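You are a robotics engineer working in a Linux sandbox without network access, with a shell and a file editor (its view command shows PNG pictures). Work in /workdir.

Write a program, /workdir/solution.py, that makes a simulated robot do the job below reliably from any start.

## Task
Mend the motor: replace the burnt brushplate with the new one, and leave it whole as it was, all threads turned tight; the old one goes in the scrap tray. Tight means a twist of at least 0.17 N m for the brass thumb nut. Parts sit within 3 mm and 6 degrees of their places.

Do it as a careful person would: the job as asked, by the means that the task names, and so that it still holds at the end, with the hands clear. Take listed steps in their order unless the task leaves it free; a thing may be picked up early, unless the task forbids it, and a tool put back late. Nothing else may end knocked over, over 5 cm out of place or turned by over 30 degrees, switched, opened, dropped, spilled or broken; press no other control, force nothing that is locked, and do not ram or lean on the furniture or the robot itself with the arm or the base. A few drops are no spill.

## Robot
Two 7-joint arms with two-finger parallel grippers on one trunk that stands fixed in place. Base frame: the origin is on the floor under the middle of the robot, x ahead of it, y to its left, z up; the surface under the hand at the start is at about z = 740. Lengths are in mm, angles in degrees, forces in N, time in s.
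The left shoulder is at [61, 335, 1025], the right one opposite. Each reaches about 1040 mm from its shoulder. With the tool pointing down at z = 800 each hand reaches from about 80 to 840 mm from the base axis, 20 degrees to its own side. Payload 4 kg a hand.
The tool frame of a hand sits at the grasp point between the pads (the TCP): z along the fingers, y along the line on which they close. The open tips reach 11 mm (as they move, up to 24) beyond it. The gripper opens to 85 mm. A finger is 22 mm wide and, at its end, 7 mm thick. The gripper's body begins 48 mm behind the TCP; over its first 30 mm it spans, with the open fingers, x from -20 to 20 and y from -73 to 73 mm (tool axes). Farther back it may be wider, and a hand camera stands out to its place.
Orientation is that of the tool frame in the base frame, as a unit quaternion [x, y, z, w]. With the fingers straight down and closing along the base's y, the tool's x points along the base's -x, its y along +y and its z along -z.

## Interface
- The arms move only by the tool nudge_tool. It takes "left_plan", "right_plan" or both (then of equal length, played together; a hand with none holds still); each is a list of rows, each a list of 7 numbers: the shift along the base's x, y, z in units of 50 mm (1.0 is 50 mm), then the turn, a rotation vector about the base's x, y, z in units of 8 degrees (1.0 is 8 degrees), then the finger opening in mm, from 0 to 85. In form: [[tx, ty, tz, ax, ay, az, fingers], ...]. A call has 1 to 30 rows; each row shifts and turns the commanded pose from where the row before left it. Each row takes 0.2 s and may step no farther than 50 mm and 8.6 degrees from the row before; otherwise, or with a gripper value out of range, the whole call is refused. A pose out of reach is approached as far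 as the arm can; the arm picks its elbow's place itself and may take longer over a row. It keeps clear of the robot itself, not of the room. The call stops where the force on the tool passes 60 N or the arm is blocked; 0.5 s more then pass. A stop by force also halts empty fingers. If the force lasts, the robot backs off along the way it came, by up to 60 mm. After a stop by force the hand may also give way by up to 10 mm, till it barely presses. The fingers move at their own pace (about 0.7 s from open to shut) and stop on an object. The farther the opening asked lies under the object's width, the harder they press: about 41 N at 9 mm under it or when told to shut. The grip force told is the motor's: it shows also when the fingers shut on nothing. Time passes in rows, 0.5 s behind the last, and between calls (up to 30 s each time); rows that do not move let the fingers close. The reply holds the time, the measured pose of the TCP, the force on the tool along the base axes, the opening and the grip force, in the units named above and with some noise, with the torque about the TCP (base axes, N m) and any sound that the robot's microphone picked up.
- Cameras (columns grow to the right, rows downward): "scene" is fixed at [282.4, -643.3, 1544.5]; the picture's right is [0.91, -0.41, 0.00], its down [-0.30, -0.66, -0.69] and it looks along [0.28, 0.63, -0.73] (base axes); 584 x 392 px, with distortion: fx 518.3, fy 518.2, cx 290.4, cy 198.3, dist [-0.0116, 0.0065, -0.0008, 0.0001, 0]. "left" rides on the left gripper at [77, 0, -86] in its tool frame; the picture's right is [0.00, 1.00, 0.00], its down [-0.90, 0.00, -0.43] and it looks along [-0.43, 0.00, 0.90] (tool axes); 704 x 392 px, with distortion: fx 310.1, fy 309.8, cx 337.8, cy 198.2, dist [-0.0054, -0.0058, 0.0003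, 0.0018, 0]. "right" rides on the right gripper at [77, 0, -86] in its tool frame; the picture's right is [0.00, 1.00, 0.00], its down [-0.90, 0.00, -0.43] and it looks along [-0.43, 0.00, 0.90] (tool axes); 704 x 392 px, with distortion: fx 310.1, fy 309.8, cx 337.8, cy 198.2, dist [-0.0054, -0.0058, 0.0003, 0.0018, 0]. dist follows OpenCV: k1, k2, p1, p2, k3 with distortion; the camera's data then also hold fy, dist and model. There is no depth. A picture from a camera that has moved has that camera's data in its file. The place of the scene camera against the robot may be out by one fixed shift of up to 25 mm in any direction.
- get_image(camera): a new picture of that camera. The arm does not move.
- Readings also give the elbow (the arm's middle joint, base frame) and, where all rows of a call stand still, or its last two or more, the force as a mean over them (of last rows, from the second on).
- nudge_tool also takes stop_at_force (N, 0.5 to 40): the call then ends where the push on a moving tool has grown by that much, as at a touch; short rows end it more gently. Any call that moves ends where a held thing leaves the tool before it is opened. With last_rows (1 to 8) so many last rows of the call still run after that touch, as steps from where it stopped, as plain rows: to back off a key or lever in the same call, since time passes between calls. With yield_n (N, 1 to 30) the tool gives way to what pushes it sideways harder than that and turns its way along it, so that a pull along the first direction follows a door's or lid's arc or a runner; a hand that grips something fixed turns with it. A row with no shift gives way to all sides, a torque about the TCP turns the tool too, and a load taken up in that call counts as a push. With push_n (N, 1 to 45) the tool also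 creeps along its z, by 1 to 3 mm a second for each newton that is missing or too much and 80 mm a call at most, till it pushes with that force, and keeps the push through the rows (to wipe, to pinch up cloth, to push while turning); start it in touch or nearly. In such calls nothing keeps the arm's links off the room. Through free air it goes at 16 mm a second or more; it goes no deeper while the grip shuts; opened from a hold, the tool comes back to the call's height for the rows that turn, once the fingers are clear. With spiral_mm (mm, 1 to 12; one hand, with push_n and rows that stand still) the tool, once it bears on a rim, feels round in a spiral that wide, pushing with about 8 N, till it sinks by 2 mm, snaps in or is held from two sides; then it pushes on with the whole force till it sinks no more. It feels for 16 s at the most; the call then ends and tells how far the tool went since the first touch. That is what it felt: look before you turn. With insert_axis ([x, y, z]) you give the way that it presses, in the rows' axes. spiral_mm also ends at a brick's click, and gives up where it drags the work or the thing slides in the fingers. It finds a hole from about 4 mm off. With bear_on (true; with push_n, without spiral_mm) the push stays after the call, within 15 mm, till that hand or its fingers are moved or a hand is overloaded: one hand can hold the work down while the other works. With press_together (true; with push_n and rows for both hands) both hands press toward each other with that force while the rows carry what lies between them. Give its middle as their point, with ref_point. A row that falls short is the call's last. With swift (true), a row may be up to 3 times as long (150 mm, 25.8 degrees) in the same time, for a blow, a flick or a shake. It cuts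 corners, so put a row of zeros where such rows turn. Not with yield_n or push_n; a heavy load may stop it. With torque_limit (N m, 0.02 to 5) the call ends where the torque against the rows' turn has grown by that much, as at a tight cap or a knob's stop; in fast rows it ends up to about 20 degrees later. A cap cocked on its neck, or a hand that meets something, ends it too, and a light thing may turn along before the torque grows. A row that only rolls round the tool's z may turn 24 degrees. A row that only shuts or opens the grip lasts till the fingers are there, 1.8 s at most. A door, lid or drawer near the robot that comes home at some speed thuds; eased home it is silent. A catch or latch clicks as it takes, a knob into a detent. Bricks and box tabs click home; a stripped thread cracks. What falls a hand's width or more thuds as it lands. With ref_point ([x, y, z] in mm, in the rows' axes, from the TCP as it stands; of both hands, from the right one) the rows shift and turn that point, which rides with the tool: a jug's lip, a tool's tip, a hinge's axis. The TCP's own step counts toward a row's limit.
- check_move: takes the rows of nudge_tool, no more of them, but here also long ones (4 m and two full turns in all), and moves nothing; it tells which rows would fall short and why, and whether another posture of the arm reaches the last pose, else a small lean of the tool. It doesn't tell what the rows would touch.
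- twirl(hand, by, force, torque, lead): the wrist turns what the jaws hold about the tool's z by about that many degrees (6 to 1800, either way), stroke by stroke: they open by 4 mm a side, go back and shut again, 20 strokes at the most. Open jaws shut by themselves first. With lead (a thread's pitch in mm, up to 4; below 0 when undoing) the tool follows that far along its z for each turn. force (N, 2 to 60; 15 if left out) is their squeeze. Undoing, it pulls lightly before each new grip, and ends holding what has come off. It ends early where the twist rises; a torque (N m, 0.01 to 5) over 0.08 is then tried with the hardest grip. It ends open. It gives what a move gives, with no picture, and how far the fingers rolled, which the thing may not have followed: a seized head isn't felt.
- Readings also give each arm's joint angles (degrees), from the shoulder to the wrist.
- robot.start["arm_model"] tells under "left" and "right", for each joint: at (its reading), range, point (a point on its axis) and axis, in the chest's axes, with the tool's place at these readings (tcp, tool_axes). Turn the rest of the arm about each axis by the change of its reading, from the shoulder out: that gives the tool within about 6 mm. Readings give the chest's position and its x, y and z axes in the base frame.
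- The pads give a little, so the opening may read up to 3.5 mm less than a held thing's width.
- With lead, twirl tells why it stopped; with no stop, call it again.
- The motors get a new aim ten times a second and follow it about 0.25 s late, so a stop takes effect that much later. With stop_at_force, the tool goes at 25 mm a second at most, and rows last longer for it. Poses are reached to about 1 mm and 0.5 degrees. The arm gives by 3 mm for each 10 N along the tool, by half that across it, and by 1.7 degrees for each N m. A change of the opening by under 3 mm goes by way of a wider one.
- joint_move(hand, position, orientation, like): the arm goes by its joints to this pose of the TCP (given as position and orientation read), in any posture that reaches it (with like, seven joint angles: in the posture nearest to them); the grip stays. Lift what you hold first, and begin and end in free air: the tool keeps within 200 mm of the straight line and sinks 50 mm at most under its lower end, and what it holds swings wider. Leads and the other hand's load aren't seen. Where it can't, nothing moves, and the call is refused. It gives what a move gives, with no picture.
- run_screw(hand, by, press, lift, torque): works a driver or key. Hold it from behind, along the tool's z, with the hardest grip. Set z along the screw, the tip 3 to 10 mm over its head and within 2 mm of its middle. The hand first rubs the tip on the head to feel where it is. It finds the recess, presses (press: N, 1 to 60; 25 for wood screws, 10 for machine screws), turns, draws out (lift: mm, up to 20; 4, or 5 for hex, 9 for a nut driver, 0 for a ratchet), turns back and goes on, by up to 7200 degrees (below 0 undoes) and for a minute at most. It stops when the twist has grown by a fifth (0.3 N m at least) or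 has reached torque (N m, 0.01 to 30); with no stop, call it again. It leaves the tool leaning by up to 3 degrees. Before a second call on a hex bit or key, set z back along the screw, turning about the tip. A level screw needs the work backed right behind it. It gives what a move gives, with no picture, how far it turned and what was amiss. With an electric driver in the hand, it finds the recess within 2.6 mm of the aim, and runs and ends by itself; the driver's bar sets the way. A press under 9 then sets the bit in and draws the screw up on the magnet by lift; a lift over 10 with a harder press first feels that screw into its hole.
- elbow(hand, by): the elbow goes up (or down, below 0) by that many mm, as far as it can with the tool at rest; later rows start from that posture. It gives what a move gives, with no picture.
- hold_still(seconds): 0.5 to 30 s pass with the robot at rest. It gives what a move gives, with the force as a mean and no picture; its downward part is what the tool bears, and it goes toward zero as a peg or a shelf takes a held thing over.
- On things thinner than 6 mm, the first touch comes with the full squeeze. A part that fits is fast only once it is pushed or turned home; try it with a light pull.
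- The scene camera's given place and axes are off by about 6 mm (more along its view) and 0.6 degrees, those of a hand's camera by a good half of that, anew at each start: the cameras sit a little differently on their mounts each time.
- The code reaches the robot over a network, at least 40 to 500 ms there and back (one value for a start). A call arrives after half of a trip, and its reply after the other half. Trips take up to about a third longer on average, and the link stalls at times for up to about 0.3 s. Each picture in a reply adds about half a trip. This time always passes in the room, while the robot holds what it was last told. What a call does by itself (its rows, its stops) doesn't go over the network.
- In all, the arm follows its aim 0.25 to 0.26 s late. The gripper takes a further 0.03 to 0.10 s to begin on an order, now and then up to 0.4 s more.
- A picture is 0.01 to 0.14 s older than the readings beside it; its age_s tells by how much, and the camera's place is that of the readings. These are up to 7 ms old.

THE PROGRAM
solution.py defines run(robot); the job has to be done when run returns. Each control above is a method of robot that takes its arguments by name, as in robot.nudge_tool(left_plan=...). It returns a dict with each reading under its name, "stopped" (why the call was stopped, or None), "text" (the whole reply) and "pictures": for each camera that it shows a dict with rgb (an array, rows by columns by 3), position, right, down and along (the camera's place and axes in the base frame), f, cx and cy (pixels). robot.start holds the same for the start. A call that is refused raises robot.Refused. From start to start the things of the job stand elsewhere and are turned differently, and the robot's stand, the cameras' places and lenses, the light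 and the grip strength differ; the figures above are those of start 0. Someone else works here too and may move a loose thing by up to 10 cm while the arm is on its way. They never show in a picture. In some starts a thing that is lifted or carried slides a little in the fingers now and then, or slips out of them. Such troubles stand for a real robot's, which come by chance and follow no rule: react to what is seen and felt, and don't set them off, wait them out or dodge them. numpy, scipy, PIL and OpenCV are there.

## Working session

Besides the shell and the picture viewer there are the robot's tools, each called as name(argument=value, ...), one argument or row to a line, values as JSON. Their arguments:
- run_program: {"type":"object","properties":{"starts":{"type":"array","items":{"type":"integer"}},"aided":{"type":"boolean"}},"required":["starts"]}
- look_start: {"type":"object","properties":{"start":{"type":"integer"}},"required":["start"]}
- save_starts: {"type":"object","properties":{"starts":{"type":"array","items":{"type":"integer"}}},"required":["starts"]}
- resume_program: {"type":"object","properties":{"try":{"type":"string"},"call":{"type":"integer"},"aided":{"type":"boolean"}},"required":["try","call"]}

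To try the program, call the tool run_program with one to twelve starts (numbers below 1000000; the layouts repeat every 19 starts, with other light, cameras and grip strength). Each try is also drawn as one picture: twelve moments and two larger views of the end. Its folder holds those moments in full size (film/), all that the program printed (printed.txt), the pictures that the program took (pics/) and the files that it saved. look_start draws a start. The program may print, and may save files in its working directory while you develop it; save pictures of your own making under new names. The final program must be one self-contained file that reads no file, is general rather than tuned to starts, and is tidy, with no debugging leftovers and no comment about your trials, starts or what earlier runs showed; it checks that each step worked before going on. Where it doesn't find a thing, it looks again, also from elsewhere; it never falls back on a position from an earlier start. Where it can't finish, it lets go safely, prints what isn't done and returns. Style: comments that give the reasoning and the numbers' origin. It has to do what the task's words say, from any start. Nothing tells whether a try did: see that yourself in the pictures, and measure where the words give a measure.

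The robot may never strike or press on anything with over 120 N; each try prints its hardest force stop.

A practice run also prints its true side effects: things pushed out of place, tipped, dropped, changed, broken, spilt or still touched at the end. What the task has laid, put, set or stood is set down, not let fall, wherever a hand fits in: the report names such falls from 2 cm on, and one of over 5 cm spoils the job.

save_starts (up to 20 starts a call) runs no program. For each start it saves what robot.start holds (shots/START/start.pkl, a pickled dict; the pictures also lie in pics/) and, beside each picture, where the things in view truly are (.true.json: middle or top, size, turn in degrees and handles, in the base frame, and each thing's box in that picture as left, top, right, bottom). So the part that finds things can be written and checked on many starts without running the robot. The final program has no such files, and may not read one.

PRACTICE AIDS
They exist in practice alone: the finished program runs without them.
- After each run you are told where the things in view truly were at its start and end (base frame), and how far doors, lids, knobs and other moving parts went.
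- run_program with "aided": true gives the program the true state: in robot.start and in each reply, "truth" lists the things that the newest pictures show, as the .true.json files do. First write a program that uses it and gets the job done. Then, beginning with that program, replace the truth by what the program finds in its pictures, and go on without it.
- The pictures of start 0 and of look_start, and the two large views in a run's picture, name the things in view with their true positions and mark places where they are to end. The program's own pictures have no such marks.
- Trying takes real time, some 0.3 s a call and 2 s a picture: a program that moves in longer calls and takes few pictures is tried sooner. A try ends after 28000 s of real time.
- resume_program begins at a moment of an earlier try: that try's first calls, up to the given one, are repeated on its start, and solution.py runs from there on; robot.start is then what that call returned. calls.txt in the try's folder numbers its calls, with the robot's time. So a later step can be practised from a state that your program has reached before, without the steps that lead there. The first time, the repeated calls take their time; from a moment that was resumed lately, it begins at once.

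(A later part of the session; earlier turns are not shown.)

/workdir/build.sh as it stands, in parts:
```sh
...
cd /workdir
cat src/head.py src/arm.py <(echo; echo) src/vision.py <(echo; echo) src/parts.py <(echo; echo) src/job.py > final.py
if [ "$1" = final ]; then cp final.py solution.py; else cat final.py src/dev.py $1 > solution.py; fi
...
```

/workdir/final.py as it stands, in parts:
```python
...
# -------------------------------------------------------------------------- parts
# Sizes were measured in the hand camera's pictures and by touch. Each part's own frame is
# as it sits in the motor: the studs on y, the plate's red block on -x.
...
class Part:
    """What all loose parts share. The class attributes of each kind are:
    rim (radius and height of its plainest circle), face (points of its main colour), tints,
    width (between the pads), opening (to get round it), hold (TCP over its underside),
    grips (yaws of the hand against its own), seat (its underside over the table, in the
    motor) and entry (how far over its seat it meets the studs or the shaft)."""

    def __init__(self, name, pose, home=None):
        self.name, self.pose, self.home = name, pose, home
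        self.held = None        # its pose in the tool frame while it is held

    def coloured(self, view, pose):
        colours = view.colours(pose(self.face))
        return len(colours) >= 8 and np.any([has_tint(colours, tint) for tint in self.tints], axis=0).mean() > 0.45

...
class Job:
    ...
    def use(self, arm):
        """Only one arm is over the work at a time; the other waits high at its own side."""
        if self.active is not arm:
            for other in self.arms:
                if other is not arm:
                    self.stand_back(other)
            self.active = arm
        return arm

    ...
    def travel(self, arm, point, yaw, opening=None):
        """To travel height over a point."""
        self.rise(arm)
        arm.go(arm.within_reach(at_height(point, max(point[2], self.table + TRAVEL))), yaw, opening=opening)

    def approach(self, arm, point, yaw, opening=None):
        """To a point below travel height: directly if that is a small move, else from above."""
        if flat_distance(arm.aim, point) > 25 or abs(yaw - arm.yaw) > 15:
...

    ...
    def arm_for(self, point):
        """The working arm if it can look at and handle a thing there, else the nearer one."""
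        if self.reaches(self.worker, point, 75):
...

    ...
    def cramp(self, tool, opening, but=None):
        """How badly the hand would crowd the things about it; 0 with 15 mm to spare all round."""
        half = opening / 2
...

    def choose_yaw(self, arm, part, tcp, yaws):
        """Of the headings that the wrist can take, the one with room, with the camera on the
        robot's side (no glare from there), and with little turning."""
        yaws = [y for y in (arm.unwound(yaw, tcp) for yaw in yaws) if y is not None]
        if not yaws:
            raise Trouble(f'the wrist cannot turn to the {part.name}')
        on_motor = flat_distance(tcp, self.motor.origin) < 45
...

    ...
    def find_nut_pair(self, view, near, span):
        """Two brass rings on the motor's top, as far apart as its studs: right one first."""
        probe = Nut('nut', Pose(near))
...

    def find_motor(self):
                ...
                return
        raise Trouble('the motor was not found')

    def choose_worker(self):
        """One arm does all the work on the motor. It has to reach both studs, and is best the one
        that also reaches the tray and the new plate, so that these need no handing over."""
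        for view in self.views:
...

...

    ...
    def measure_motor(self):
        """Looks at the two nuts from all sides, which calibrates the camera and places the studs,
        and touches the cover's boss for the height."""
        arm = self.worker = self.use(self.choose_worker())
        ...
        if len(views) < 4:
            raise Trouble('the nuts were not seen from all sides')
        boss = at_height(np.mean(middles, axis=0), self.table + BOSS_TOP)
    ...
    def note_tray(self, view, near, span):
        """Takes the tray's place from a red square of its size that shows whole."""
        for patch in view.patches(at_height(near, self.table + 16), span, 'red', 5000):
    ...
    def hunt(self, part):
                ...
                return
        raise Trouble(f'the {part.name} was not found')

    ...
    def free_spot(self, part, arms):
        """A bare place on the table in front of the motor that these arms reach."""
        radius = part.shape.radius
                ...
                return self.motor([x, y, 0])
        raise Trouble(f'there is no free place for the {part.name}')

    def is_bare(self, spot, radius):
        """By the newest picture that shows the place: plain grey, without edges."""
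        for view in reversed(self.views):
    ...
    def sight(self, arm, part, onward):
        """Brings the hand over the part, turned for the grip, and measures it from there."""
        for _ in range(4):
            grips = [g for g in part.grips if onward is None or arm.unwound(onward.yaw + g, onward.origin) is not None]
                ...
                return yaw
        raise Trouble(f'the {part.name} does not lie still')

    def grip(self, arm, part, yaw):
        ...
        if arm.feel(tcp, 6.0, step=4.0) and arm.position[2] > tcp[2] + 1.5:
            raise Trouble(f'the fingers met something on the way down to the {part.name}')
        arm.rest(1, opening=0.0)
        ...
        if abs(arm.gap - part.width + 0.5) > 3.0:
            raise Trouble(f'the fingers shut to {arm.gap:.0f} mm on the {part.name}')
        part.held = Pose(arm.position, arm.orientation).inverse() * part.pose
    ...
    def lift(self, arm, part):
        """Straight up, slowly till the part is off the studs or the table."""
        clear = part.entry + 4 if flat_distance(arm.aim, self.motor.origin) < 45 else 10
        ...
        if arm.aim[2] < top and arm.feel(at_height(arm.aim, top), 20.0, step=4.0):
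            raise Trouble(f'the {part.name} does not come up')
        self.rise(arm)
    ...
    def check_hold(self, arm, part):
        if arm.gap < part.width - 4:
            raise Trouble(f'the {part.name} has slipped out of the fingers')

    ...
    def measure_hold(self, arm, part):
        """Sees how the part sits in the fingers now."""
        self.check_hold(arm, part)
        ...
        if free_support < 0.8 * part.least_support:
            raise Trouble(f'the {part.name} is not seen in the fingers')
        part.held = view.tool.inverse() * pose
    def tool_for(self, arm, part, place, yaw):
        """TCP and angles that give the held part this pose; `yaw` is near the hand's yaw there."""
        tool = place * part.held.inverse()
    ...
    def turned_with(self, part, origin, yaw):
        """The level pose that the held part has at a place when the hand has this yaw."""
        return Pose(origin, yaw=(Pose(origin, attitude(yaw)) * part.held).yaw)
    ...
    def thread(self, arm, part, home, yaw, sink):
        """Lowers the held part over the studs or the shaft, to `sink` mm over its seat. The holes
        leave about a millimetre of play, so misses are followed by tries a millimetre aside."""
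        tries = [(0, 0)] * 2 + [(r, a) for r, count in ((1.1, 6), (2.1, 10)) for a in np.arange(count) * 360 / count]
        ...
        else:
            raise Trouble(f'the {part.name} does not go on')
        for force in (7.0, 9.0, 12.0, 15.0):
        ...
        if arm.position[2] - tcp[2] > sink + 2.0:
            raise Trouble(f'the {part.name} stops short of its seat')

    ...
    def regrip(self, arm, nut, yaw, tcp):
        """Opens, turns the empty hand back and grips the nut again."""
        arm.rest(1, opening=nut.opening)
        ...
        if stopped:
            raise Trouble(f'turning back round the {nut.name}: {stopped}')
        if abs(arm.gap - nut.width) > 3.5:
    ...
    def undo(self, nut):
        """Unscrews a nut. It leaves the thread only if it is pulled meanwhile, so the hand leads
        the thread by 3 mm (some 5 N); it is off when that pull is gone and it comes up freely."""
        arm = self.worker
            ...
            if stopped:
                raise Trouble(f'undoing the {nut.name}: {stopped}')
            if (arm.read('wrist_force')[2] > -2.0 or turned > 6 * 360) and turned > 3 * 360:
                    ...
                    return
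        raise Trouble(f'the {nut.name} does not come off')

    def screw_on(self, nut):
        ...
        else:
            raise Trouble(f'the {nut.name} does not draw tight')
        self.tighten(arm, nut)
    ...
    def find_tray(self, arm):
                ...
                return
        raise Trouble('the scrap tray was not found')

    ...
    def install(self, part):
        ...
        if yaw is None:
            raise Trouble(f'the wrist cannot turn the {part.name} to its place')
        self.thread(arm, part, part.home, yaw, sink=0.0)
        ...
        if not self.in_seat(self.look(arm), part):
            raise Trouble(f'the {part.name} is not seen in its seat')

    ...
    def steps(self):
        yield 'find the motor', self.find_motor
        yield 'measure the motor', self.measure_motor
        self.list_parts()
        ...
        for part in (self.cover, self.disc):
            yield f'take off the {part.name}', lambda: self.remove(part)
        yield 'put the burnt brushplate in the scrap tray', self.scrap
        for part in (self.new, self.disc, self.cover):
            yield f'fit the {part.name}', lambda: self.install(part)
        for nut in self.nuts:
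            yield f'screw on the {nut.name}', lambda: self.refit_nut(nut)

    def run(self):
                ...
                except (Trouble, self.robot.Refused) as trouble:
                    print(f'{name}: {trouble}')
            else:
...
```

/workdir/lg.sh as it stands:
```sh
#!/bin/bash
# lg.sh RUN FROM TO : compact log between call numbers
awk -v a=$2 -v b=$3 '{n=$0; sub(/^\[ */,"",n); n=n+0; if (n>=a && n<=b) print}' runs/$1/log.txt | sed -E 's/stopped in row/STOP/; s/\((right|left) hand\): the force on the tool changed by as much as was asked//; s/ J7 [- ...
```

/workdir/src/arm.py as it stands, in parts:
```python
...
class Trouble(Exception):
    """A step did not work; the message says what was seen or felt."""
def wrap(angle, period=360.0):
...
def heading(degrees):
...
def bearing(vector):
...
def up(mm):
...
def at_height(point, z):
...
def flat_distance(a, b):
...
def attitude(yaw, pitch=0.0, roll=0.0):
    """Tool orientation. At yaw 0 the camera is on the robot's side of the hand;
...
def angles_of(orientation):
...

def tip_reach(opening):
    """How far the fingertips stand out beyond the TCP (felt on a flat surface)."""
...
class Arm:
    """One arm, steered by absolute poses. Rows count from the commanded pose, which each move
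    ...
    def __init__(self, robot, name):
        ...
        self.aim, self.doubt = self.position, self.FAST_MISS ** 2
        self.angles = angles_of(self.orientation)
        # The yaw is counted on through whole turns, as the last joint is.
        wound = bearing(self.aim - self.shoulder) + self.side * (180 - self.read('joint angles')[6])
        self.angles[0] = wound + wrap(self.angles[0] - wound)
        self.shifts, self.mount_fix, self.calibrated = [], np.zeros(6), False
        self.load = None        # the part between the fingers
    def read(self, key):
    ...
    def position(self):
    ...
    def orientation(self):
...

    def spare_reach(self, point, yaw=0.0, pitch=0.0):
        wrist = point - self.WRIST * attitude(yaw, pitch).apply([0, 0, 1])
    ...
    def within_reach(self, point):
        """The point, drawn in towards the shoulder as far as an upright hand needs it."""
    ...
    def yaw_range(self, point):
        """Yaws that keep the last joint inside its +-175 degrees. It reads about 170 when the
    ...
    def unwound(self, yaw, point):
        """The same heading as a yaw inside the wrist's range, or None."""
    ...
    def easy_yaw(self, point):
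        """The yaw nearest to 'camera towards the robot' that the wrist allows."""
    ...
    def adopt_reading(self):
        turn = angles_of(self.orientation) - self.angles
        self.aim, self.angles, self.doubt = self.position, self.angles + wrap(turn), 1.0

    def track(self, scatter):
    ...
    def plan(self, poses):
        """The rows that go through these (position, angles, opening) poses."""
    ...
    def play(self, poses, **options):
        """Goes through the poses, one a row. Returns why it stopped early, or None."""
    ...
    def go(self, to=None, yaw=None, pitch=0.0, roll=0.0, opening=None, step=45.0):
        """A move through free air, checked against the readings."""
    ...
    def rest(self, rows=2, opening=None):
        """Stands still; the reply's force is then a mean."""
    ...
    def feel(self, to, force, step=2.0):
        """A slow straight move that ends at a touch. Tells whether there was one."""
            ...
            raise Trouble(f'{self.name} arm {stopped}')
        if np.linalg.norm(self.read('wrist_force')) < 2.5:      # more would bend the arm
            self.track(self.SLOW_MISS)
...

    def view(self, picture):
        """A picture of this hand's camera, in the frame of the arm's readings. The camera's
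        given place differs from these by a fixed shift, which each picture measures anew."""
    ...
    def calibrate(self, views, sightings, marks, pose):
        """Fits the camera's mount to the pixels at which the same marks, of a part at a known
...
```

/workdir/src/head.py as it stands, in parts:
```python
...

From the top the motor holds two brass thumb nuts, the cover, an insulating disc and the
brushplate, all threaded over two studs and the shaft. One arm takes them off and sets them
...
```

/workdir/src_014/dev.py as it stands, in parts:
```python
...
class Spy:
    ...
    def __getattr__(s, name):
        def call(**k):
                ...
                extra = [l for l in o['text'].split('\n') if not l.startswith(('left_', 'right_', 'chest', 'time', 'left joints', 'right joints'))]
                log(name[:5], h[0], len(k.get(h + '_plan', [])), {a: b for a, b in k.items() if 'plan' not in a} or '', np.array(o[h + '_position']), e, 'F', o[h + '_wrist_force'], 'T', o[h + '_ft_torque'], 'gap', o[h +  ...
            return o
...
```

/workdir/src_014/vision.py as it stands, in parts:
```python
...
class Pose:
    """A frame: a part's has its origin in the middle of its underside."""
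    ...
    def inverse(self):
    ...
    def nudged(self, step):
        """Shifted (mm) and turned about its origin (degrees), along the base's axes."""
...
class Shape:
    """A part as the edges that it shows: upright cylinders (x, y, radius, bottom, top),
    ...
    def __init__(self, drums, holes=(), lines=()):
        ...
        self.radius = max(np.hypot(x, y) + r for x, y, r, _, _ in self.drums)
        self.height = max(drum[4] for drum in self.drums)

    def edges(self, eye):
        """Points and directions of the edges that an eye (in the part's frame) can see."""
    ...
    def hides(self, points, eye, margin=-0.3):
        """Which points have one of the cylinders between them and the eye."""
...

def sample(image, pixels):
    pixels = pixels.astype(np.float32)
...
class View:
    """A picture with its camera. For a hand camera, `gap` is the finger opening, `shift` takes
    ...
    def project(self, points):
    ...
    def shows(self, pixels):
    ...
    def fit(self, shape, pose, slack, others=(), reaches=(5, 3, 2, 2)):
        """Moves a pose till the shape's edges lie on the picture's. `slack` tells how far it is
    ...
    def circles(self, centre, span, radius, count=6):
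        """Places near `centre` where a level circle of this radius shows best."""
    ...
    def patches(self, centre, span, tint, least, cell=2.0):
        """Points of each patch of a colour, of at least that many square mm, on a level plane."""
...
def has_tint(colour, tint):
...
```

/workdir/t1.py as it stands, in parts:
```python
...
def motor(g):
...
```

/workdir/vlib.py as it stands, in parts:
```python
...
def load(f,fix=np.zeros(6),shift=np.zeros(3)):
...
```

```bash
cd /workdir && ./lg.sh 014_start0 27 70 T 200; cat t7.py t9.py
```

```text
[ 27 45.5] nudge r 1 [634.5 -50.4 894.2] [90. -0.2 0. ] F [0.1, 0.0, -0.3] T [0.05, 0.0, -0.01] gap 0.1 33.0
[ 27 45.5] < measure_motor ([634.94, -49.7, 739.9], 0.19, [3.69, 1.53, -4.04, -0.03, -0.26, -0.07], 'right')
[ 27 45.5] > list_parts
[ 27 45.5] < list_parts (array([512.4, 130.7, 740. ]), array([ 654.9, -324.5, 744. ]))
[ 27 45.5] > undo right nut
[ 28 46.5] nudge r 1 [634.7 -51. 909.9] [90. -0.2 0. ] F [-0.6, 0.7, -0.2] T [0.01, -0.02, 0.01] gap 0.1 33.5
[ 29 48.0] nudge r 3 [634.4 -88.2 910.1] [65.3 -0. 0.2] F [-0.4, 0.0, -0.8] T [0.03, -0.01, -0.02] gap 38.0 0.0
[ 30 49.1] nudge r 1 [635.3 -87.4 896.8] [65.3 -0. 0. ] F [0.8, 0.8, 1.2] T [-0.03, 0.05, 0.01] gap 38.0 0.1
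[ 30 49.1] > grip right nut
[ 31 50.2] nudge r 1 [635.5 -87.7 891.3] [65.3 -0.1 0.1] F [0.4, -0.3, 0.1] T [-0.01, 0.02, -0.04] gap 38.0 0.1
[ 32 51.5] nudge r 2 [635.6 -87.7 891.5] [65.3 -0.1 0.1] F [-0.4, 0.1, -0.4] T [-0.01, -0.04, 0.03] gap 38.0 0.1
[ 33 53.2] nudge r 4 f6.0 [636. -87.9 875.9] [65.3 -0.1 0.1] F [0.0, -0.4, 0.4] T [-0.04, 0.01, -0.04] gap 38.0 0.0
[ 34 54.5] nudge r 1 [635.3 -87.3 876.8] [65.3 -0.1 0.1] F [-3.4, -0.2, 1.0] T [-0.03, -0.02, 0.01] gap 24.9 41.2
[ 35 55.8] nudge r 2 [635.3 -87.3 876.8] [65.3 -0.1 0.1] F [-2.8, 0.5, 1.0] T [-0.06, 0.05, 0.03] gap 24.9 40.9
[ 36 62.0] nudge r 15 [635.5 -87.7 877.8] [17.4 0.2 -0.1] F [-1.9, 0.8, -5.2] T [0.04, -0.02, 0.04] gap 24.9 41.1
[ 37 64.2] nudge r 1 [635.6 -87.7 878.1] [17.2 0.2 -0.1] F [-0.4, 0.4, 0.3] T [0.0, -0.03, -0.03] gap 37.7 0.1
[ 38 70.8] nudge r 14 [635.3 -87.4 877.6] [65.3 -0. 0. ] F [-1.7, 0.6, 0.0] T [-0.03, 0.07, -0.06] gap 24.7 40.8
[ 39 76.7] nudge r 15 [635.6 -87.8 878.6] [17.2 -0.2 0. ] F [0.6, 1.2, -6.0] T [-0.12, -0.03, 0.02] gap 24.7 40.8
[ 40 78.4] nudge r 1 [635.7 -87.8 878.9] [17.1 -0.1 0. ] F [-0.2, -0.5, 0.2] T [0.0, -0.01, -0.05] gap 38.7 0.0
[ 41 84.8] nudge r 14 [635.3 -87.3 879.9] [65.3 0. -0.2] F [-1.7, -0.6, 0.3] T [-0.02, -0.01, -0.01] gap 24.5 41.0
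[ 42 90.8] nudge r 15 [635.6 -87.4 881.1] [17.2 -0.1 0.1] F [-1.0, 0.3, -9.6] T [-0.02, 0.01, 0.01] gap 24.5 41.0
[ 43 92.9] nudge r 1 [635.7 -87.3 881.4] [17.2 0. 0.1] F [0.1, 0.0, -0.8] T [-0.03, -0.02, -0.05] gap 38.5 0.2
[ 44 99.5] nudge r 14 [635.2 -87. 881.5] [65.1 -0. 0. ] F [-0.5, 0.0, 0.7] T [0.02, -0.01, -0.03] gap 24.7 40.6
[ 45 105.5] nudge r 15 [635.4 -87.4 882.3] [17.5 0.2 0.1] F [1.8, -0.4, -8.5] T [0.02, -0.11, 0.01] gap 24.7 40.2
[ 46 107.7] nudge r 1 [635.5 -87.4 882.6] [17.5 0.2 0.1] F [0.1, -1.2, 0.5] T [0.0, -0.01, 0.03] gap 38.0 0.0
[ 47 114.3] nudge r 14 [635.2 -86.9 882.2] [65.1 0.2 0. ] F [-1.5, 0.1, 0.1] T [-0.01, 0.01, -0.01] gap 24.7 40.9
[ 48 120.3] nudge r 15 [635.8 -87.6 883.3] [17.2 -0. 0. ] F [1.8, -0.2, -10.3] T [0.02, -0.06, 0.03] gap 24.7 40.9
[ 49 122.0] nudge r 1 [635.9 -87.5 883.7] [17.2 -0. 0. ] F [-0.8, -0.8, -0.3] T [0.02, 0.06, -0.03] gap 38.4 0.0
[ 50 128.6] nudge r 14 [635.2 -87.8 884.2] [65.4 0. 0.3] F [-0.2, -2.2, -0.1] T [0.03, 0.09, 0.0] gap 24.8 41.1
[ 51 134.6] nudge r 15 [635.5 -87.7 885.2] [17.2 -0.1 0. ] F [-1.0, 0.9, -4.8] T [-0.11, -0.05, 0.04] gap 24.8 41.1
[ 52 136.3] nudge r 1 [635.6 -87.7 885.5] [17.1 -0.1 0. ] F [-0.5, -0.5, -0.6] T [-0.02, -0.05, 0.01] gap 38.7 0.0
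[ 53 142.9] nudge r 14 [635.2 -87.3 885.9] [65.3 0.1 -0.1] F [0.9, 0.0, -0.7] T [0.0, 0.0, -0.01] gap 24.7 41.6
[ 54 148.9] nudge r 15 [635.6 -87.4 891.2] [17.1 0.4 0.1] F [0.9, 0.1, -0.7] T [-0.04, 0.02, -0.01] gap 24.7 40.9
[ 55 150.6] nudge r 4 f4.0 [635.6 -86.9 895.6] [17.1 0.3 0.2] F [-0.9, -0.5, -0.5] T [0.0, -0.02, 0.02] gap 24.7 40.8
[ 56 151.7] nudge r 1 [635. -87.2 913.7] [17.1 0.3 0.2] F [-0.6, 0.7, -1.0] T [-0.01, 0.03, 0.02] gap 24.7 40.9
[ 57 153.0] nudge r 2 [635.3 -87.2 914.1] [17.1 0.3 0.2] F [0.1, 0.2, -0.6] T [0.01, -0.03, 0.0] gap 24.7 40.7
[ 58 154.1] nudge r 1 [635.1 -88. 910.5] [17.6 -0.1 -0.2] F [0.4, -0.1, 0.4] T [0.03, 0.0, -0.02] gap 24.7 41.4
[ 58 154.1] > park right nut
[ 58 154.1] > free_spot right nut
[ 58 154.1] < free_spot [ 545.3 -160. 739.9]
[ 58 154.1] > set_down right nut
[ 59 155.7] nudge r 3 [ 545.9 -160.9 910.7] [2.3 0. 0.2] F [-0.4, -0.3, -0.1] T [0.05, -0.01, 0.01] gap 24.7 40.8
[ 59 155.7] > measure_hold right nut
[ 60 155.7] picture measure_hold
[ 60 155.7] < measure_hold held [ 0.1 -0.1 44.6] [65.2 0.3 -0.2] right nut: err [0.7 0.2 1.1] yaw 0.0 tilt 0.3 | true [545.0, -161.0, 878.0] -82.0 1
[ 61 157.8] nudge r 3 [ 545.9 -160.9 831.1] [ 2.5 -0.3 0.1] F [-0.2, -0.2, -0.1] T [-0.03, 0.02, -0.04] gap 24.7 40.8
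[ 62 160.5] nudge r 9 f4.0 [ 545.1 -159.4 789.7] [ 2.5 -0.3 0.1] F [-0.4, 0.4, -0.4] T [-0.03, 0.05, -0.04] gap 24.7 40.7
[ 63 162.7] nudge r 9 f2.5 [ 546.2 -160.7 784.1] [ 2.5 -0.3 0.1] F [-0.1, -0.1, 0.5] T [0.01, 0.01, -0.02] gap 24.7 40.9 STOP 7 
[ 63 162.7] > release right nut
[ 64 164.0] nudge r 1 [ 546.3 -160. 783.9] [ 2.5 -0.3 0.1] F [0.8, 0.1, 0.0] T [-0.01, 0.01, 0.01] gap 38.9 0.1
[ 65 165.1] nudge r 1 [ 546.4 -160. 784. ] [ 2.5 -0.3 0.1] F [0.1, 0.8, -0.5] T [-0.01, 0.02, 0.01] gap 38.9 0.1
[ 66 166.4] nudge r 2 [ 544.7 -160.3 800.1] [ 2.5 -0.3 0.1] F [0.0, -0.3, 0.2] T [0.02, 0.0, -0.03] gap 38.9 0.2
[ 67 167.5] nudge r 1 [ 547. -159.8 826.9] [ 2.5 -0.3 0.1] F [-0.4, 0.1, 1.1] T [0.01, 0.02, -0.02] gap 85.3 0.1
[ 68 168.8] nudge r 2 [ 546.7 -159.8 826.3] [ 2.5 -0.5 0.1] F [-0.5, 0.4, -0.3] T [-0.01, 0.03, -0.02] gap 85.3 0.0
[ 69 168.8] picture park
[ 69 168.8] < park right nut: err [ 0.1 0.3 -0.1] yaw 0.0 tilt 0.0 | true [545.0, -161.0, 753.0] -82.0 0
[ 69 168.8] > undo left nut
[ 70 170.9] nudge r 3 [ 545.8 -160.2 909.4] [ 2.5 -0.2 0.1] F [0.2, -0.7, 0.4] T [0.02, -0.03, 0.02] gap 85.3 0.2
exec(open('vlib.py').read())
import time
F=pickle.load(open('fixes.pkl','rb'))
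K={'nut':(Nut,13),'cover':(Cover,19.5),'disc':(Disc,5),'new':(Plate,7.5),'burnt':(BurntPlate,7.5)}
fs=sorted(glob.glob('runs/00[89]*/*.pkl')+glob.glob('runs/010*/*.pkl')+glob.glob('runs/013_start[12489]/[mp][013].pkl'))
for f in fs:
    s=int(f.split('start')[1].split('/')[0]); v=load(f,*F[s]); out=[]
    for k,(C,h) in K.items():
        for t in true(v,k):
            if t['tilt']>5 or (k in('disc','burnt') and any(abs(c['centre'][2]-831)<3 for c in true(v,'cover'))): continue
            c=np.array(t['centre'])-up(h); c[2]=min((740,744,812,815,830,837,c[2]+.01),key=lambda z:abs(z-c[2])-(1 if z==int(z) else 0))
            px=v.project(c); 
            if not(40<px[0]<660 and 30<px[1]<300): continue
            part=C(k,Pose(c,yaw=t['yaw']+90+20*(k=='cover'))); t0=time.time()
            p=part.search(v,c+[20,-15,0],28 if k=='nut' else 100)
            sup=v.fit(part.shape,p or Pose(c,yaw=t['yaw']+90),[1,1,0,0,0,1],reaches=(2,))[1]
            out.append(f"{k}@{c[2]:.0f} "+(f"{p.origin[:2]-c[:2]} {wrap(p.yaw-t['yaw']-90):.1f}" if p else 'MISS')+f" s{sup:.2f}")
    print(f[5:],' | '.join(out))
exec(open('final.py').read())
import pickle,json,time
np.set_printoptions(suppress=True,precision=0)
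class Rb: pass
for s in range(19):
    r=Rb(); r.start=pickle.load(open(f'shots/{s}/start.pkl','rb')); j=Job(r)
    T={t['name']:t for c in ('scene','left','right') for t in json.load(open(f'shots/{s}/pics/000_{c}.true.json'))['things'] if 'centre' in t or 'tray' in t['name']}
    M=np.array(T['motor end cover']['centre']); t0=time.time()
    places=sorted((p.mean(0) for v in j.views+[j.scene] for p in v.patches(np.array([600,0,746]),400,'blue',700)),key=lambda p:p[0])
    j.motor=Pose(at_height(M,740)); j.list_parts(); t=T['scrap tray']; t=t.get('centre',t.get('top'))
    j.worker=max(j.arms,key=lambda a:min(a.spare_reach(j.motor([0,y,170])) for y in STUDS))
    spots=[]
    for p in j.parts[:4]:
        try: p.pose=Pose(j.free_spot(p,[j.worker])); spots.append((p.pose.origin-M)[:2])
        except Trouble: spots.append(None)
    print(s,j.worker.name[0],[round(a.yaw) for a in j.arms],[(p-M)[:2] for p in places[:2]],'new',j.new.pose and (j.new.pose.origin-T['new brushplate']['centre'])[:2],'tray',j.tray and (j.tray.origin-t)[:2],*spots,j.arm_for(t).name[0],j.arm_for(T['new brushplate']['centre']).name[0],round(time.time()-t0,1))
```

```bash
cd /workdir && grep -l "left the tool" runs/014_start*/log.txt; ./lg.sh 014_start0 292 322 "" 260; grep -n TROUBLE runs/014_start*/log.txt; cat runs/014_start0/printed.txt | tail -30
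```

```text
runs/014_start0/log.txt
[292 577.0] nudge r 3 [446.1 -89.4 828.9] [-0.1 -0.2 -0.2] F [-0.3, 0.4, -0.2] gap 85.4 0.1
[293 577.0] picture sight
[293 577.0] < sight cover: err [-0.3 -0.1 0.4] yaw 0.2 tilt 0.0 | true [445.0, -90.0, 759.0] 0.0 0
[293 577.0] > grip cover
[294 579.3] nudge r 2 [445.9 -88.7 805.1] [-0.1 -0.2 -0.2] F [0.0, -0.7, 0.3] gap 53.8 0.0
[295 580.6] nudge r 2 [446. -88.4 805.8] [-0.1 -0.1 -0.2] F [0.5, 0.5, -0.4] gap 53.8 0.0
[296 581.9] nudge r 2 [446. -88.4 805.7] [-0.1 -0.1 -0.2] F [0.6, 0.0, 0.9] gap 53.8 0.1
[297 583.5] nudge r 4 f6.0 [445.9 -88.2 790.9] [-0.1 -0.2 -0.2] F [0.3, 0.0, 0.3] gap 53.8 0.0
[298 585.0] nudge r 1 [445.9 -88.4 791.2] [-0.1 -0.1 -0.2] F [0.0, -0.9, -0.5] gap 36.2 41.4
[299 586.3] nudge r 2 [446. -88.4 791.2] [-0.1 -0.1 -0.2] F [0.4, -0.3, 0.8] gap 36.2 40.5
[299 586.3] > lift cover
[300 587.8] nudge r 3 f20.0 [446.2 -89.5 801.2] [-0.2 -0.1 -0.2] F [-0.7, -0.5, 8.0] gap 34.5 4.0
[301 589.1] nudge r 4 [446.7 -88.2 824.6] [-0.1 0.3 0.1] F [-1.5, 1.5, 2.4] gap 0.0 32.6 STOP 3 (right hand): the held thing left the tool
[301 589.1] TROUBLE right arm: STOP 3 (right hand): the held thing left the tool; the commanded pose is now the measured one
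[301 589.1] TROUBLE right arm: STOP 3 (right hand): the held thing left the tool; the commanded pose is now the measured one
[301 589.1] TROUBLE right arm: STOP 3 (right hand): the held thing left the tool; the commanded pose is now the measured one
[301 589.1] > recover
[302 590.6] nudge r 1 [446.1 -89.3 822. ] [-0.1 0. -0.1] F [-0.2, -0.7, 0.6] gap 30.1 0.0
[303 592.3] nudge r 3 [446.1 -89.5 909. ] [-0.1 0.1 -0.1] F [0.5, 0.6, 0.0] gap 30.1 0.0
[304 593.6] nudge r 2 [446.1 -89.4 908.8] [-0.1 0. -0.1] F [-0.7, -0.3, 1.0] gap 30.1 0.0
[304 593.6] > install cover
[304 593.6] > take cover
[304 593.6] > sight cover
[305 595.1] nudge r 3 [444.3 -89. 826.4] [ 0.3 -0.1 -0.2] F [0.2, -0.6, 1.4] gap 85.2 0.0
[306 596.4] nudge r 2 [444.1 -89.6 825.4] [ 0.3 -0.1 -0.2] F [-0.5, -0.4, 0.2] gap 85.2 0.1
[307 597.5] nudge r 1 [444.3 -91.1 828.9] [ 0.3 -0.1 -0.2] F [0.2, -0.7, -0.2] gap 85.2 0.1
[308 597.5] picture sight
[308 597.5] < sight cover: err [-0.3 0.1 0.4] yaw 0.4 tilt 0.0 | true [445.0, -91.0, 759.0] 0.0 0
[308 597.5] > grip cover
[309 599.7] nudge r 2 [445. -92.7 804.1] [ 0.2 -0. -0.2] F [-0.2, 0.6, -0.1] gap 54.5 0.1
[310 601.0] nudge r 2 [445.2 -92.8 804.1] [ 0.2 -0. -0.1] F [0.2, -0.8, 0.0] gap 54.5 0.1
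[311 602.3] nudge r 2 [445.2 -92.8 804. ] [ 0.2 -0. -0.1] F [0.5, 0.6, 0.2] gap 54.5 0.0
[312 604.0] nudge r 4 f6.0 [445. -92.7 789.3] [ 0.2 -0. -0.2] F [-0.7, -0.5, 0.2] gap 54.5 0.1
[313 606.0] nudge r 1 [445.1 -92.6 789.8] [ 0.2 -0. -0.1] F [0.5, 0.9, -0.6] gap 35.9 40.3
[314 607.2] nudge r 2 [445.1 -92.6 789.8] [ 0.2 -0. -0.1] F [0.1, -0.4, 0.6] gap 35.9 40.3
[314 607.2] > lift cover
[315 608.7] nudge r 3 f20.0 [444.6 -92.8 800.1] [ 0.2 -0. -0.1] F [-0.8, 0.5, -2.0] gap 35.9 40.4
[316 610.6] nudge r 4 [445.2 -93.2 909.6] [ 0.1 -0. -0.1] F [0.1, -0.7, -1.6] gap 35.9 40.6
[317 611.9] nudge r 2 [445.3 -92.7 909.9] [ 0.2 -0. -0.1] F [-0.5, -0.2, -2.3] gap 35.9 40.5
[317 611.9] > thread cover
[318 615.0] nudge r 11 [634.6 -49.4 910. ] [-90.2 -0.1 0.2] F [-0.5, 0.8, -0.6] gap 35.9 40.3
[318 615.0] > measure_hold cover
[319 615.0] picture measure_hold
[319 615.0] < measure_hold held [ 0.5 0. 49.9] [-90.2 0.1 0. ] cover: err [-0.3 1.1 0.6] yaw -0.0 tilt 0.4 | true [635.0, -50.0, 879.0] -90.0 0
[320 617.3] nudge r 3 [635. -51.1 881.8] [-90.2 -0.3 0.2] F [0.5, 0.7, -1.9] gap 35.9 40.4
[321 619.8] nudge r 8 f4.0 [634.4 -51.2 870.3] [-90.2 -0.3 0.2] F [-0.1, -0.2, -1.4] gap 35.9 40.6
[322 621.9] nudge r 6 f7.0 [634.6 -50.8 861.9] [-90. -0.1 0.1] F [0.1, 2.2, 2.7] gap 35.9 40.4
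[322 621.9] > release cover
runs/014_start0/log.txt:255:[185  417.2]    TROUBLE the burnt brushplate found no footing at the height of the table
runs/014_start0/log.txt:256:[185  417.2]   TROUBLE the burnt brushplate found no footing at the height of the table
runs/014_start0/log.txt:425:[301  589.1]     TROUBLE right arm: stopped in row 3 (right hand): the held thing left the tool; the commanded pose is now the measured one
runs/014_start0/log.txt:426:[301  589.1]    TROUBLE right arm: stopped in row 3 (right hand): the held thing left the tool; the commanded pose is now the measured one
runs/014_start0/log.txt:427:[301  589.1]   TROUBLE right arm: stopped in row 3 (right hand): the held thing left the tool; the commanded pose is now the measured one
put the burnt brushplate in the scrap tray: the burnt brushplate found no footing at the height of the table
fit the cover: right arm: stopped in row 3 (right hand): the held thing left the tool; the commanded pose is now the measured one
calls 430 pictures 40
```

```bash
cd /workdir && python3 - <<'EOF'
import re
p='src/vision.py'; s=open(p).read()
s=s.replace("""        self.height = max(drum[4] for drum in self.drums)
""","""        self.height = max([drum[4] for drum in self.drums] + [end[2] for line in self.lines for end in line])
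""")
s=s.replace("""def sample(image, pixels):""","""def best_fit(fits):
    \"\"\"Of (pose, support) pairs, the one with the most support.\"\"\"
    return max(fits, key=lambda found: found[1], default=(None, 0.0))


def sample(image, pixels):""")
open(p,'w').write(s)

p='src/arm.py'; s=open(p).read()
s=s.replace("""    def view(self, picture):
        \"\"\"A picture of this""","""    def twirl(self, by, torque):
        \"\"\"Turns a nut with the hardest grip, and ends open. Tells whether the torque was reached.\"\"\"
        self.reply = self.robot.twirl(hand=self.name, by=by, force=40, torque=torque, lead=float(np.sign(by)) * PITCH)
        self.adopt_reading()
        self.opening = self.gap
        return 'rose to the torque' in self.reply['text']

    def view(self, picture):
        \"\"\"A picture of this""")
open(p,'w').write(s)
EOF
cat > src/parts.py <<'EOF'
# -------------------------------------------------------------------------- parts
# Sizes were measured in the hand camera's pictures and by touch. Each part's own frame is
# as it sits in the motor: the studs on y, the plate's red block on -x.

STUDS = (-38.0, 38.0)
BOSS_TOP, NUT_TOP = 110.6, 123.0        # over the table
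PITCH, THREAD = 1.0, 6.0                # a nut has six turns to go


def rectangle(direction, inner, outer, half_width, z):
    out, side = heading(direction), half_width * heading(direction + 90)
    corners = [r * out + s * side + up(z) for r, s in ((inner, -1), (outer, -1), (outer, 1), (inner, 1))]
    return list(zip(corners, corners[1:] + corners[:1]))


def ring_points(radius, z):
    return np.array([radius * heading(a) + up(z) for a in range(0, 360, 15)])


NUT = Shape([(0, 0, 7.0, 0, 14.8), (0, 0, 12.25, 14.8, 26)], [(0, 0, 3.18, 26), (0, 0, 3.18, 0)])
COVER = Shape([(0, 0, 50.45, 0, 24.7), (0, 0, 17.7, 24.7, 38.6)], [(0, y, 3.5, 24.7) for y in STUDS])
DISC = Shape([(0, 0, 31, 0, 1.4), (0, 0, 9.9, 1.4, 10)], [(0, 0, 5.8, 10)])
PLATE = Shape([(0, 0, 44.2, 0, 3.0)], [(0, 0, 15, 3.0)] + [(0, y, 3.4, 3.0) for y in STUDS],
              [line for a in (45, 135, 225, 315) for line in rectangle(a, 17.9, 33.7, 5.95, 15.2)]
              + rectangle(180, 31.9, 41.7, 7.75, 12.1))
BODY = Shape([(0, 0, 50, 0, 72)])


class Part:
    """What all loose parts share. The class attributes of each kind are:
    rim (radius and height of its plainest circle), face (points of its main colour), tints,
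    width (between the pads), opening (to get round it), hold (TCP over its underside),
    grips (yaws of the hand against its own), seat (its underside over the table, in the
    motor), entry (how far over its seat it meets the studs or the shaft), yaw_slack (0 if
    it is round) and least_support (the share of its edges that a true find shows)."""

    def __init__(self, name, pose, home=None):
        self.name, self.pose, self.home = name, pose, home
        self.held = None        # its pose in the tool frame while it is held
        self.lost = False       # if so, its pose is only where to begin looking

    def coloured(self, view, pose):
        colours = view.colours(pose(self.face))
        return len(colours) >= 8 and np.any([has_tint(colours, tint) for tint in self.tints], axis=0).mean() > 0.45

    def guesses(self, view, origin):
        """Poses at this place, with the yaws that the picture suggests."""
        return [Pose(origin, yaw=self.pose.yaw)]

    def search(self, view, near, span, others=()):
        """(pose, support) of each such part that stands on the level of `near`, within `span` of it."""
        radius, z = self.rim
        finds = []
        for centre in view.circles(near + up(z), span, radius):
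            if not self.coloured(view, Pose(centre - up(z))):
                continue
            level = best_fit(view.fit(self.shape, guess, [3, 3, 0, 0, 0, self.yaw_slack], others)
                             for guess in self.guesses(view, centre - up(z)))
            # It may lean on something, but only a clearly better fit tells so.
            leaning = view.fit(self.shape, level[0], [3, 3, 3, 8, 8, self.yaw_slack], others, (7, 5, 3, 2, 2))
            finds.append(leaning if leaning[0].tilt > 4 and leaning[1] > level[1] + 0.1 else level)
        return [found for found in finds if found[1] >= self.least_support]

    def seated(self, view):
        """Its home pose if the picture shows it sitting there, else None."""
        pose, support = view.fit(self.shape, self.home, [2, 2, 3, 0, 0, 0], reaches=(3, 2, 2))
        shift = pose.origin - self.home.origin
        sits = support > 0.45 and np.hypot(*shift[:2]) < 2.0 and abs(shift[2]) < 2.0
        return self.home if sits and self.coloured(view, self.home) else None

    def is_home(self):
        return not self.lost and np.linalg.norm(self.pose.origin - self.home.origin) < 2.5 and self.pose.tilt < 4


class Nut(Part):
    shape, rim, face, tints = NUT, (12.25, 26), ring_points(8, 26), ('brass', 'glare')
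    width, opening, hold, grips = 24.5, 38.0, 36.0, range(0, 360, 30)
    seat, entry, yaw_slack, least_support = 97.0, 10.0, 0, 0.5

    @property
    def raised(self):
        return self.pose.origin[2] - self.home.origin[2]

    def put_on_stud(self, raised):
        self.pose = Pose(self.home(up(np.clip(raised, 0, THREAD))))

    def on_stud(self):
        return not self.lost and flat_distance(self.pose.origin, self.home.origin) < 4 and self.pose.tilt < 10


class Cover(Part):
    shape, rim, face, tints = COVER, (50.45, 24.7), ring_points(30, 24.7), ('grey',)
    # Held by the boss, the fingers square to the studs: both holes then stay in view.
    width, opening, hold, grips = 36.0, 54.0, 49.0, (-90, 90)
    seat, entry, yaw_slack, least_support = 72.0, 14.0, 4, 0.45

    def guesses(self, view, origin):
        """The two holes are the darkest places on their circle."""
        yaws = self.pose.yaw + np.arange(-90, 90, 1.5)
        holes = np.array([[origin + y * heading(a + 90) + up(24.7) for y in STUDS] for a in yaws])
        pixels = view.project(holes)
        dark = np.where(view.shows(pixels), sample(view.colour, pixels).mean(-1), 0.8).sum(1)
        return [Pose(origin, yaw=yaws[cv2.blur(dark[:, None], (1, 3)).argmin()])]


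class Disc(Part):
    shape, rim, face, tints = DISC, (31.0, 1.4), ring_points(22, 1.4), ('cream',)
    width, opening, hold, grips = 20.0, 36.0, 26.5, (-90, 90)
    seat, entry, yaw_slack, least_support = 90.0, 17.0, 0, 0.5


class Plate(Part):
    shape, rim, face, tints = PLATE, (44.2, 3.0), ring_points(40.5, 3.0), ('orange',)
    # Held by the outer faces of two opposite brush holders.
    width, opening, hold, grips = 68.0, 80.0, 21.2, (-135, -45, 45, 135)
    seat, entry, yaw_slack, least_support = 75.0, 32.0, 5, 0.45

    def guesses(self, view, origin):
        """The red block is the reddest place on its circle."""
        yaws = np.arange(0, 360, 3.0)
        block = np.array([[origin - 36 * heading(a + b) + up(12) for b in (-9, -3, 3, 9)] for a in yaws])
        red, green, blue = np.moveaxis(sample(view.colour, view.project(block)), -1, 0)
        redness = np.minimum(red / np.maximum(green, 0.02), 2.6) * (blue > 0.7 * green)
        return [Pose(origin, yaw=yaws[redness.sum(1).argmax()] + turn) for turn in (-5, 0, 5)]

    def marked(self, view, pose):
        """Whether the red block shows where this pose has it."""
        return has_tint(view.colours(pose(ring_points(2.5, 12) - [36, 0, 0])), 'red').sum() > 12

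    def seated(self, view):
        return super().seated(view) if self.marked(view, self.home) else None


class BurntPlate(Plate):
    """Black on the black motor, it shows there by little but its red block."""
    tints, least_support = ('black',), 0.25

    def search(self, view, near, span, others=()):
        return [found for found in super().search(view, near, span, others) if self.marked(view, found[0])]

    def seated(self, view):
        ways = (self.home * Pose([0, 0, 0], yaw=turn) for turn in (0, 180))
        return next((way for way in ways if self.coloured(view, way) and self.marked(view, way)), None)
EOF
cat > src/job.py <<'EOF'
# ---------------------------------------------------------------------------- job

TRAVEL = 170.0      # TCP over the table: any held part then passes 6 mm or more over the motor
TRAY_FLOOR, TRAY_HALF = 4.0, 70.0


class Job:
    def __init__(self, robot):
        self.robot = robot
        self.arms = [Arm(robot, 'left'), Arm(robot, 'right')]
        self.table = 740.0      # as the task gives it; a touch on the motor refines it
        self.views = [arm.view(robot.start['pictures'][arm.name]) for arm in self.arms]
        self.scene = View(robot.start['pictures']['scene'])
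        self.active = self.worker = self.motor = self.tray = None
        self.parts, self.bad_spots = [], []

    # ---- getting about

    def use(self, arm):
        """Only one arm is over the work at a time; the other waits high at its own side."""
        if self.active is not arm:
            self.stand_back(self.other(arm))
            self.active = arm
        return arm

    def other(self, arm):
        return self.arms[arm is self.arms[0]]

    def stand_back(self, arm):
        aside = np.array([380.0, 400.0 * arm.side, self.table + 300])
        if np.linalg.norm(arm.aim - aside) > 10:
            self.rise(arm)
            arm.go(aside, arm.easy_yaw(aside), opening=85.0)

    def rise(self, arm):
        if arm.aim[2] < self.table + TRAVEL - 2:
            arm.go(arm.within_reach(at_height(arm.aim, self.table + TRAVEL)), step=30)

    def travel(self, arm, point, yaw, opening=None):
        """To travel height over a point."""
        self.rise(arm)
        arm.go(arm.within_reach(at_height(point, max(point[2], self.table + TRAVEL))), yaw, opening=opening)

    def approach(self, arm, point, yaw, opening=None):
        """To a point below travel height: directly if that is a small move, else from above."""
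        if flat_distance(arm.aim, point) > 25 or abs(yaw - arm.yaw) > 15:
            self.travel(arm, point, yaw, opening)
        if np.linalg.norm(arm.aim - point) > 2 or abs(yaw - arm.yaw) > 1 or opening != arm.opening:
            arm.go(point, yaw, opening=opening, step=30)

    def look(self, arm):
        self.views = self.views[-9:] + [arm.look()]
        return self.views[-1]

    def reaches(self, arm, point, height=75.0):
        return arm.spare_reach(at_height(point, self.table + height)) >= 0

    def arm_for(self, point):
        """The working arm if it can look at and handle a thing there, else the nearer one."""
        if self.reaches(self.worker, point):
            return self.worker
        return max(self.arms, key=lambda arm: arm.spare_reach(at_height(point, self.table + 75)))

    def over_motor(self, point):
        return flat_distance(point, self.motor.origin) < 52

    def cramp(self, tool, opening, but):
        """How badly the hand would crowd the things about it; 0 with 15 mm to spare all round."""
        things = [(self.motor.origin, 53, self.table + NUT_TOP + 6), (self.motor.origin, 82, self.table + 8)]
        things += [(self.motor([62, y, 0]), 22, self.table + 68) for y in (-40, 0, 40)]      # the bracket
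        things += [(part.pose.origin, part.shape.radius, part.pose.origin[2] + part.shape.height)
                   for part in self.parts if part is not but and not part.lost]
        half = opening / 2
        # The hand as balls: each finger and its linkage, then the body and the camera.
        balls = np.array([(0, side * y, z, r) for side in (-1, 1) for y, z, r in
                          ((half + 4, 10, 12), (half + 16, -22, 17), (53, -63, 22))]
                         + [(0, 0, -70, 32), (0, 0, -115, 48), (0, 0, -175, 48), (77, 0, -100, 34)])
        centres, radii = tool(balls[:, :3]), balls[:, 3]
        total = 0.0
        for place, radius, top in things:
            aside = np.maximum(np.linalg.norm(centres[:, :2] - place[:2], axis=1) - radius, 0)
            total += max(0.0, 15 - (np.hypot(aside, np.maximum(centres[:, 2] - top, 0)) - radii).min())
        # The leaflet leans back from about 120 mm behind the motor, if it stands there at all.
        behind = centres[:, 0] + radii - (self.motor.origin[0] + 120 + 0.45 * (centres[:, 2] - self.table))
        return total + 0.3 * max(0.0, behind.max() + 15)

    def choose_yaw(self, arm, part, tcp, yaws):
        """Of the headings that the wrist can take, the one with room, with the camera on the
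        robot's side (no glare from there), and with little turning."""
        yaws = [y for y in (arm.unwound(yaw, tcp) for yaw in yaws) if y is not None]
        if not yaws:
            raise Trouble(f'the wrist cannot turn to the {part.name}')
        return min(yaws, key=lambda yaw: 0.05 * abs(wrap(yaw)) + 0.01 * abs(yaw - arm.yaw) + (
            0 if self.over_motor(tcp) else self.cramp(Pose(tcp, attitude(yaw)), part.opening, part)))

    def feel_height(self, arm, point):
        """The height of a surface that is expected at this point, by a touch with shut fingers."""
        tcp = point + up(tip_reach(0))
        arm.go(tcp + up(18), opening=0.0)
        arm.rest(3)
        if not arm.feel(tcp - up(12), 3.0, step=1.5):
            raise Trouble(f'nothing was felt at {np.round(point)}')
        height = arm.position[2] - tip_reach(0)
        arm.go(arm.aim + up(18))
        return height

    # ---- finding the motor

    def find_nut_pair(self, view, near, span):
        """Two brass rings on the motor's top, as far apart as its studs: right one first."""
        probe = Nut('nut', Pose(near))
        nuts = [view.fit(NUT, Pose(centre - up(NUT.height)), [3, 3, 5, 0, 0, 0])
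                for centre in view.circles(at_height(near, self.table + NUT_TOP), span, NUT.radius, count=10)
                if probe.coloured(view, Pose(centre - up(NUT.height)))]
        return best_fit(((a, b), first + second) for a, first in nuts for b, second in nuts
                        if min(first, second) > 0.55 and b.origin[1] > a.origin[1]
                        and abs(flat_distance(a.origin, b.origin) - 2 * STUDS[1]) < 9)[0]

    def find_motor(self):
        """Its blue base is looked for in the first pictures, the nearest patch first, since the
        leaflet behind shows blue too. A closer look for the two nuts decides."""
        middle = np.array([600, 0, self.table + 6])
        places = sorted((patch.mean(0) for view in self.views + [self.scene]
                         for patch in view.patches(middle, 400, 'blue', 700)), key=lambda place: place[0])
        places += [np.array([x, y, self.table]) for x in (560, 680) for y in (0, 170, -170)]
        tried = []
        for place in places:
            if any(flat_distance(place, other) < 60 for other in tried):
                continue
            tried.append(place)
            arm = self.use(max(self.arms, key=lambda a: a.spare_reach(at_height(place, self.table + TRAVEL))))
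            # High enough to pass over the leaflet, which is 265 mm tall.
            lookout = arm.within_reach(at_height(place, self.table + 290) - [40, 0, 0])
            arm.go(lookout, arm.easy_yaw(lookout))
            pair = self.find_nut_pair(self.look(arm), place, 140)
            if pair:
                right, left = (nut.origin for nut in pair)
                self.motor = Pose(at_height((right + left) / 2, self.table), yaw=bearing(left - right) - 90)
                self.list_parts()
                return
        raise Trouble('the motor was not found')

    def list_parts(self):
        """The motor's parts are in their seats; the pictures so far may show the new plate and the tray."""
        def in_motor(kind, name, y=0.0):
            home = self.motor * Pose([0, y, kind.seat])
            return kind(name, home, home)

        self.nuts = [in_motor(Nut, name, y) for name, y in zip(('right nut', 'left nut'), STUDS)]
        self.cover, self.disc = in_motor(Cover, 'cover'), in_motor(Disc, 'insulating disc')
        self.old, self.new = in_motor(BurntPlate, 'burnt brushplate'), in_motor(Plate, 'new brushplate')
        self.parts = [*self.nuts, self.cover, self.disc, self.old, self.new]
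        found = best_fit(found for view in self.views
                         for found in self.new.search(view, self.motor.origin, 450, [(BODY, self.motor)]))[0]
        self.new.pose, self.new.lost = found or Pose(self.motor.origin - [120, 0, 0]), found is None
        for view in self.views:
            self.note_tray(view, self.motor.origin, 450)

    def choose_worker(self):
        """One arm does all the work on the motor. It has to reach both studs, and is best the one
        that also reaches the tray and the new plate, so that these need no handing over."""
        def merit(arm):
            spare = min(arm.spare_reach(self.motor([0, y, TRAVEL])) for y in STUDS)
            things = sum(self.reaches(arm, pose.origin, 100) for pose in (self.tray, self.new.pose) if pose)
            return min(spare, 10), things, spare

        return max(self.arms, key=merit)

    def measure_motor(self):
        """Looks at the two nuts from all sides, which calibrates the camera and places the studs,
        and touches the cover's boss for the height."""
        arm = self.worker = self.use(self.choose_worker())
        views, sightings, middles = [], [], []
        for height, turn in ((215, 0), (165, 0), (165, 90), (165, 180), (165, 270)):
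            point = arm.within_reach(self.motor(up(height)))
            arm.go(point, arm.unwound(arm.side * turn, point) if turn else arm.easy_yaw(point), opening=85.0)
            view = self.look(arm)
            pair = self.find_nut_pair(view, self.motor.origin, 60)
            if pair:
                views.append(view)
                sightings.append(view.project(np.array([nut(up(NUT.height)) for nut in pair])))
                middles.append((pair[0].origin + pair[1].origin) / 2)
        if len(views) < 4:
            raise Trouble('the nuts were not seen from all sides')
        middle = np.mean(middles, axis=0)
        self.table = self.feel_height(arm, at_height(middle, self.table + BOSS_TOP)) - BOSS_TOP
        marks = np.array([[0, y, NUT_TOP] for y in STUDS])
        self.motor = arm.calibrate(views, sightings, marks, Pose(at_height(middle, self.table), yaw=self.motor.yaw))
        self.list_parts()

    # ---- finding loose things

    def note_tray(self, view, near, span):
        """Takes the tray's place from a red square of its size that shows whole."""
        for patch in view.patches(at_height(near, self.table + 16), span, 'red', 5000):
            centre, sides, turn = cv2.minAreaRect(patch[:, :2].astype(np.float32))
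            if min(sides) > 2 * TRAY_HALF - 10 and max(sides) < 2 * TRAY_HALF + 22:
                self.tray = Pose([*centre, self.table + TRAY_FLOOR], yaw=turn)
                return True
        return False

    def off_tray_middle(self, point):
        return np.abs(self.tray.inverse()(point)[:2]).max()

    def glimpse(self, view, part, near, span):
        """The part's pose, if the picture shows it within `span` of `near`: in its seat, on the
        table, in the tray or caught on top of the motor."""
        seated = flat_distance(near, part.home.origin) < span and part.seated(view)
        if seated:
            return seated
        twins = [other.pose(up(13)) for other in self.parts
                 if type(other) is type(part) and other is not part and not other.lost]

        def search(*where):
            return [found for found in part.search(view, *where)
                    if all(flat_distance(found[0](up(13)), twin) > 18 for twin in twins)]

        finds = search(at_height(near, self.table), span, [(BODY, self.motor)])
        if flat_distance(near, self.tray.origin) < span + TRAY_HALF:
            finds = [found for found in finds if self.off_tray_middle(found[0].origin) > TRAY_HALF]
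            finds += search(self.tray.origin, TRAY_HALF)
        if not finds and flat_distance(near, self.motor.origin) < span + 45:
            finds = [found for z in np.arange(0, part.entry + 5, 4.5)
                     for found in search(self.motor(up(part.seat + z)), 50)]
        return best_fit(finds)[0]

    def confirm(self, view, part, span):
        """Takes the part's pose from a picture that should show it."""
        found = self.glimpse(view, part, part.pose.origin, span)
        if found is None:
            part.lost = True
            raise Trouble(f'the {part.name} is not seen where it should be')
        part.pose = found

    def lookouts(self, near):
        """Pictures, and what they look at: the last known place, then all over the bench."""
        grid = [self.motor.origin + [x, y, 0] for x in (-190, 0) for y in (-290, -130, 130, 290)]
        for place in [near] + sorted(grid, key=lambda place: flat_distance(place, near)):
            arm = self.use(self.arm_for(place))
            point = arm.within_reach(at_height(place, self.table + 235) - [25, 0, 0])
            self.travel(arm, point, arm.easy_yaw(point), 85.0)
            yield self.look(arm), place

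    def hunt(self, part):
        for view, place in self.lookouts(part.pose.origin):
            self.note_tray(view, place, 260)
            found = self.glimpse(view, part, place, 260)
            if found:
                part.pose, part.lost = found, False
                return
        raise Trouble(f'the {part.name} was not found')

    def find_missing(self):
        if self.tray is None and not any(self.note_tray(*sight, 260) for sight in self.lookouts(self.motor.origin)):
            raise Trouble('the scrap tray was not found')
        for part in self.parts:
            if part.lost:
                self.hunt(part)

    def calibrate_on(self, arm, part):
        """The helping arm's camera is calibrated on the first part that it has to take."""
        radius, z = part.rim
        marks = np.array([[0, -radius, z], [0, radius, z]])
        point = arm.within_reach(part.pose.origin + up(TRAVEL - 15))
        self.travel(arm, point, arm.easy_yaw(point), 85.0)
        views, sightings = [], []
        for turn in (0, 110, 220):
            arm.go(point, arm.easy_yaw(point) + arm.side * turn)
            view = self.look(arm)
            self.confirm(view, part, 25)
            views.append(view)
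            sightings.append(view.project(view.fit(part.shape, part.pose, [2, 2, 6, 0, 0, part.yaw_slack / 2])[0](marks)))
        part.pose = arm.calibrate(views, sightings, marks, part.pose)

    def free_spot(self, part, arms):
        """A bare place on the table in front of the motor that these arms reach."""
        radius = part.shape.radius
        things = [(other.pose.origin, other.shape.radius) for other in self.parts if other is not part]
        things += [(self.motor.origin, 75), (self.tray.origin, 1.35 * TRAY_HALF)] + [(spot, 20) for spot in self.bad_spots]
        rated = []
        for x in range(-250, -59, 10):
            for y in range(-240, 241, 10):
                spot = self.motor.origin + [x, y, 0]
                room = min(flat_distance(spot, place) - size - radius for place, size in things)
                if room > 25 and all(self.reaches(arm, spot, TRAVEL) for arm in arms):
                    # Room for the open fingers matters most, then a short way.
                    rated.append((np.hypot(x, y) - 4 * min(room, 55), x, y))
        spots = [self.motor.origin + [x, y, 0] for _, x, y in sorted(rated)]
        arm = self.active
        for aside in (None, 200, -200):
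            if aside:       # past the held part
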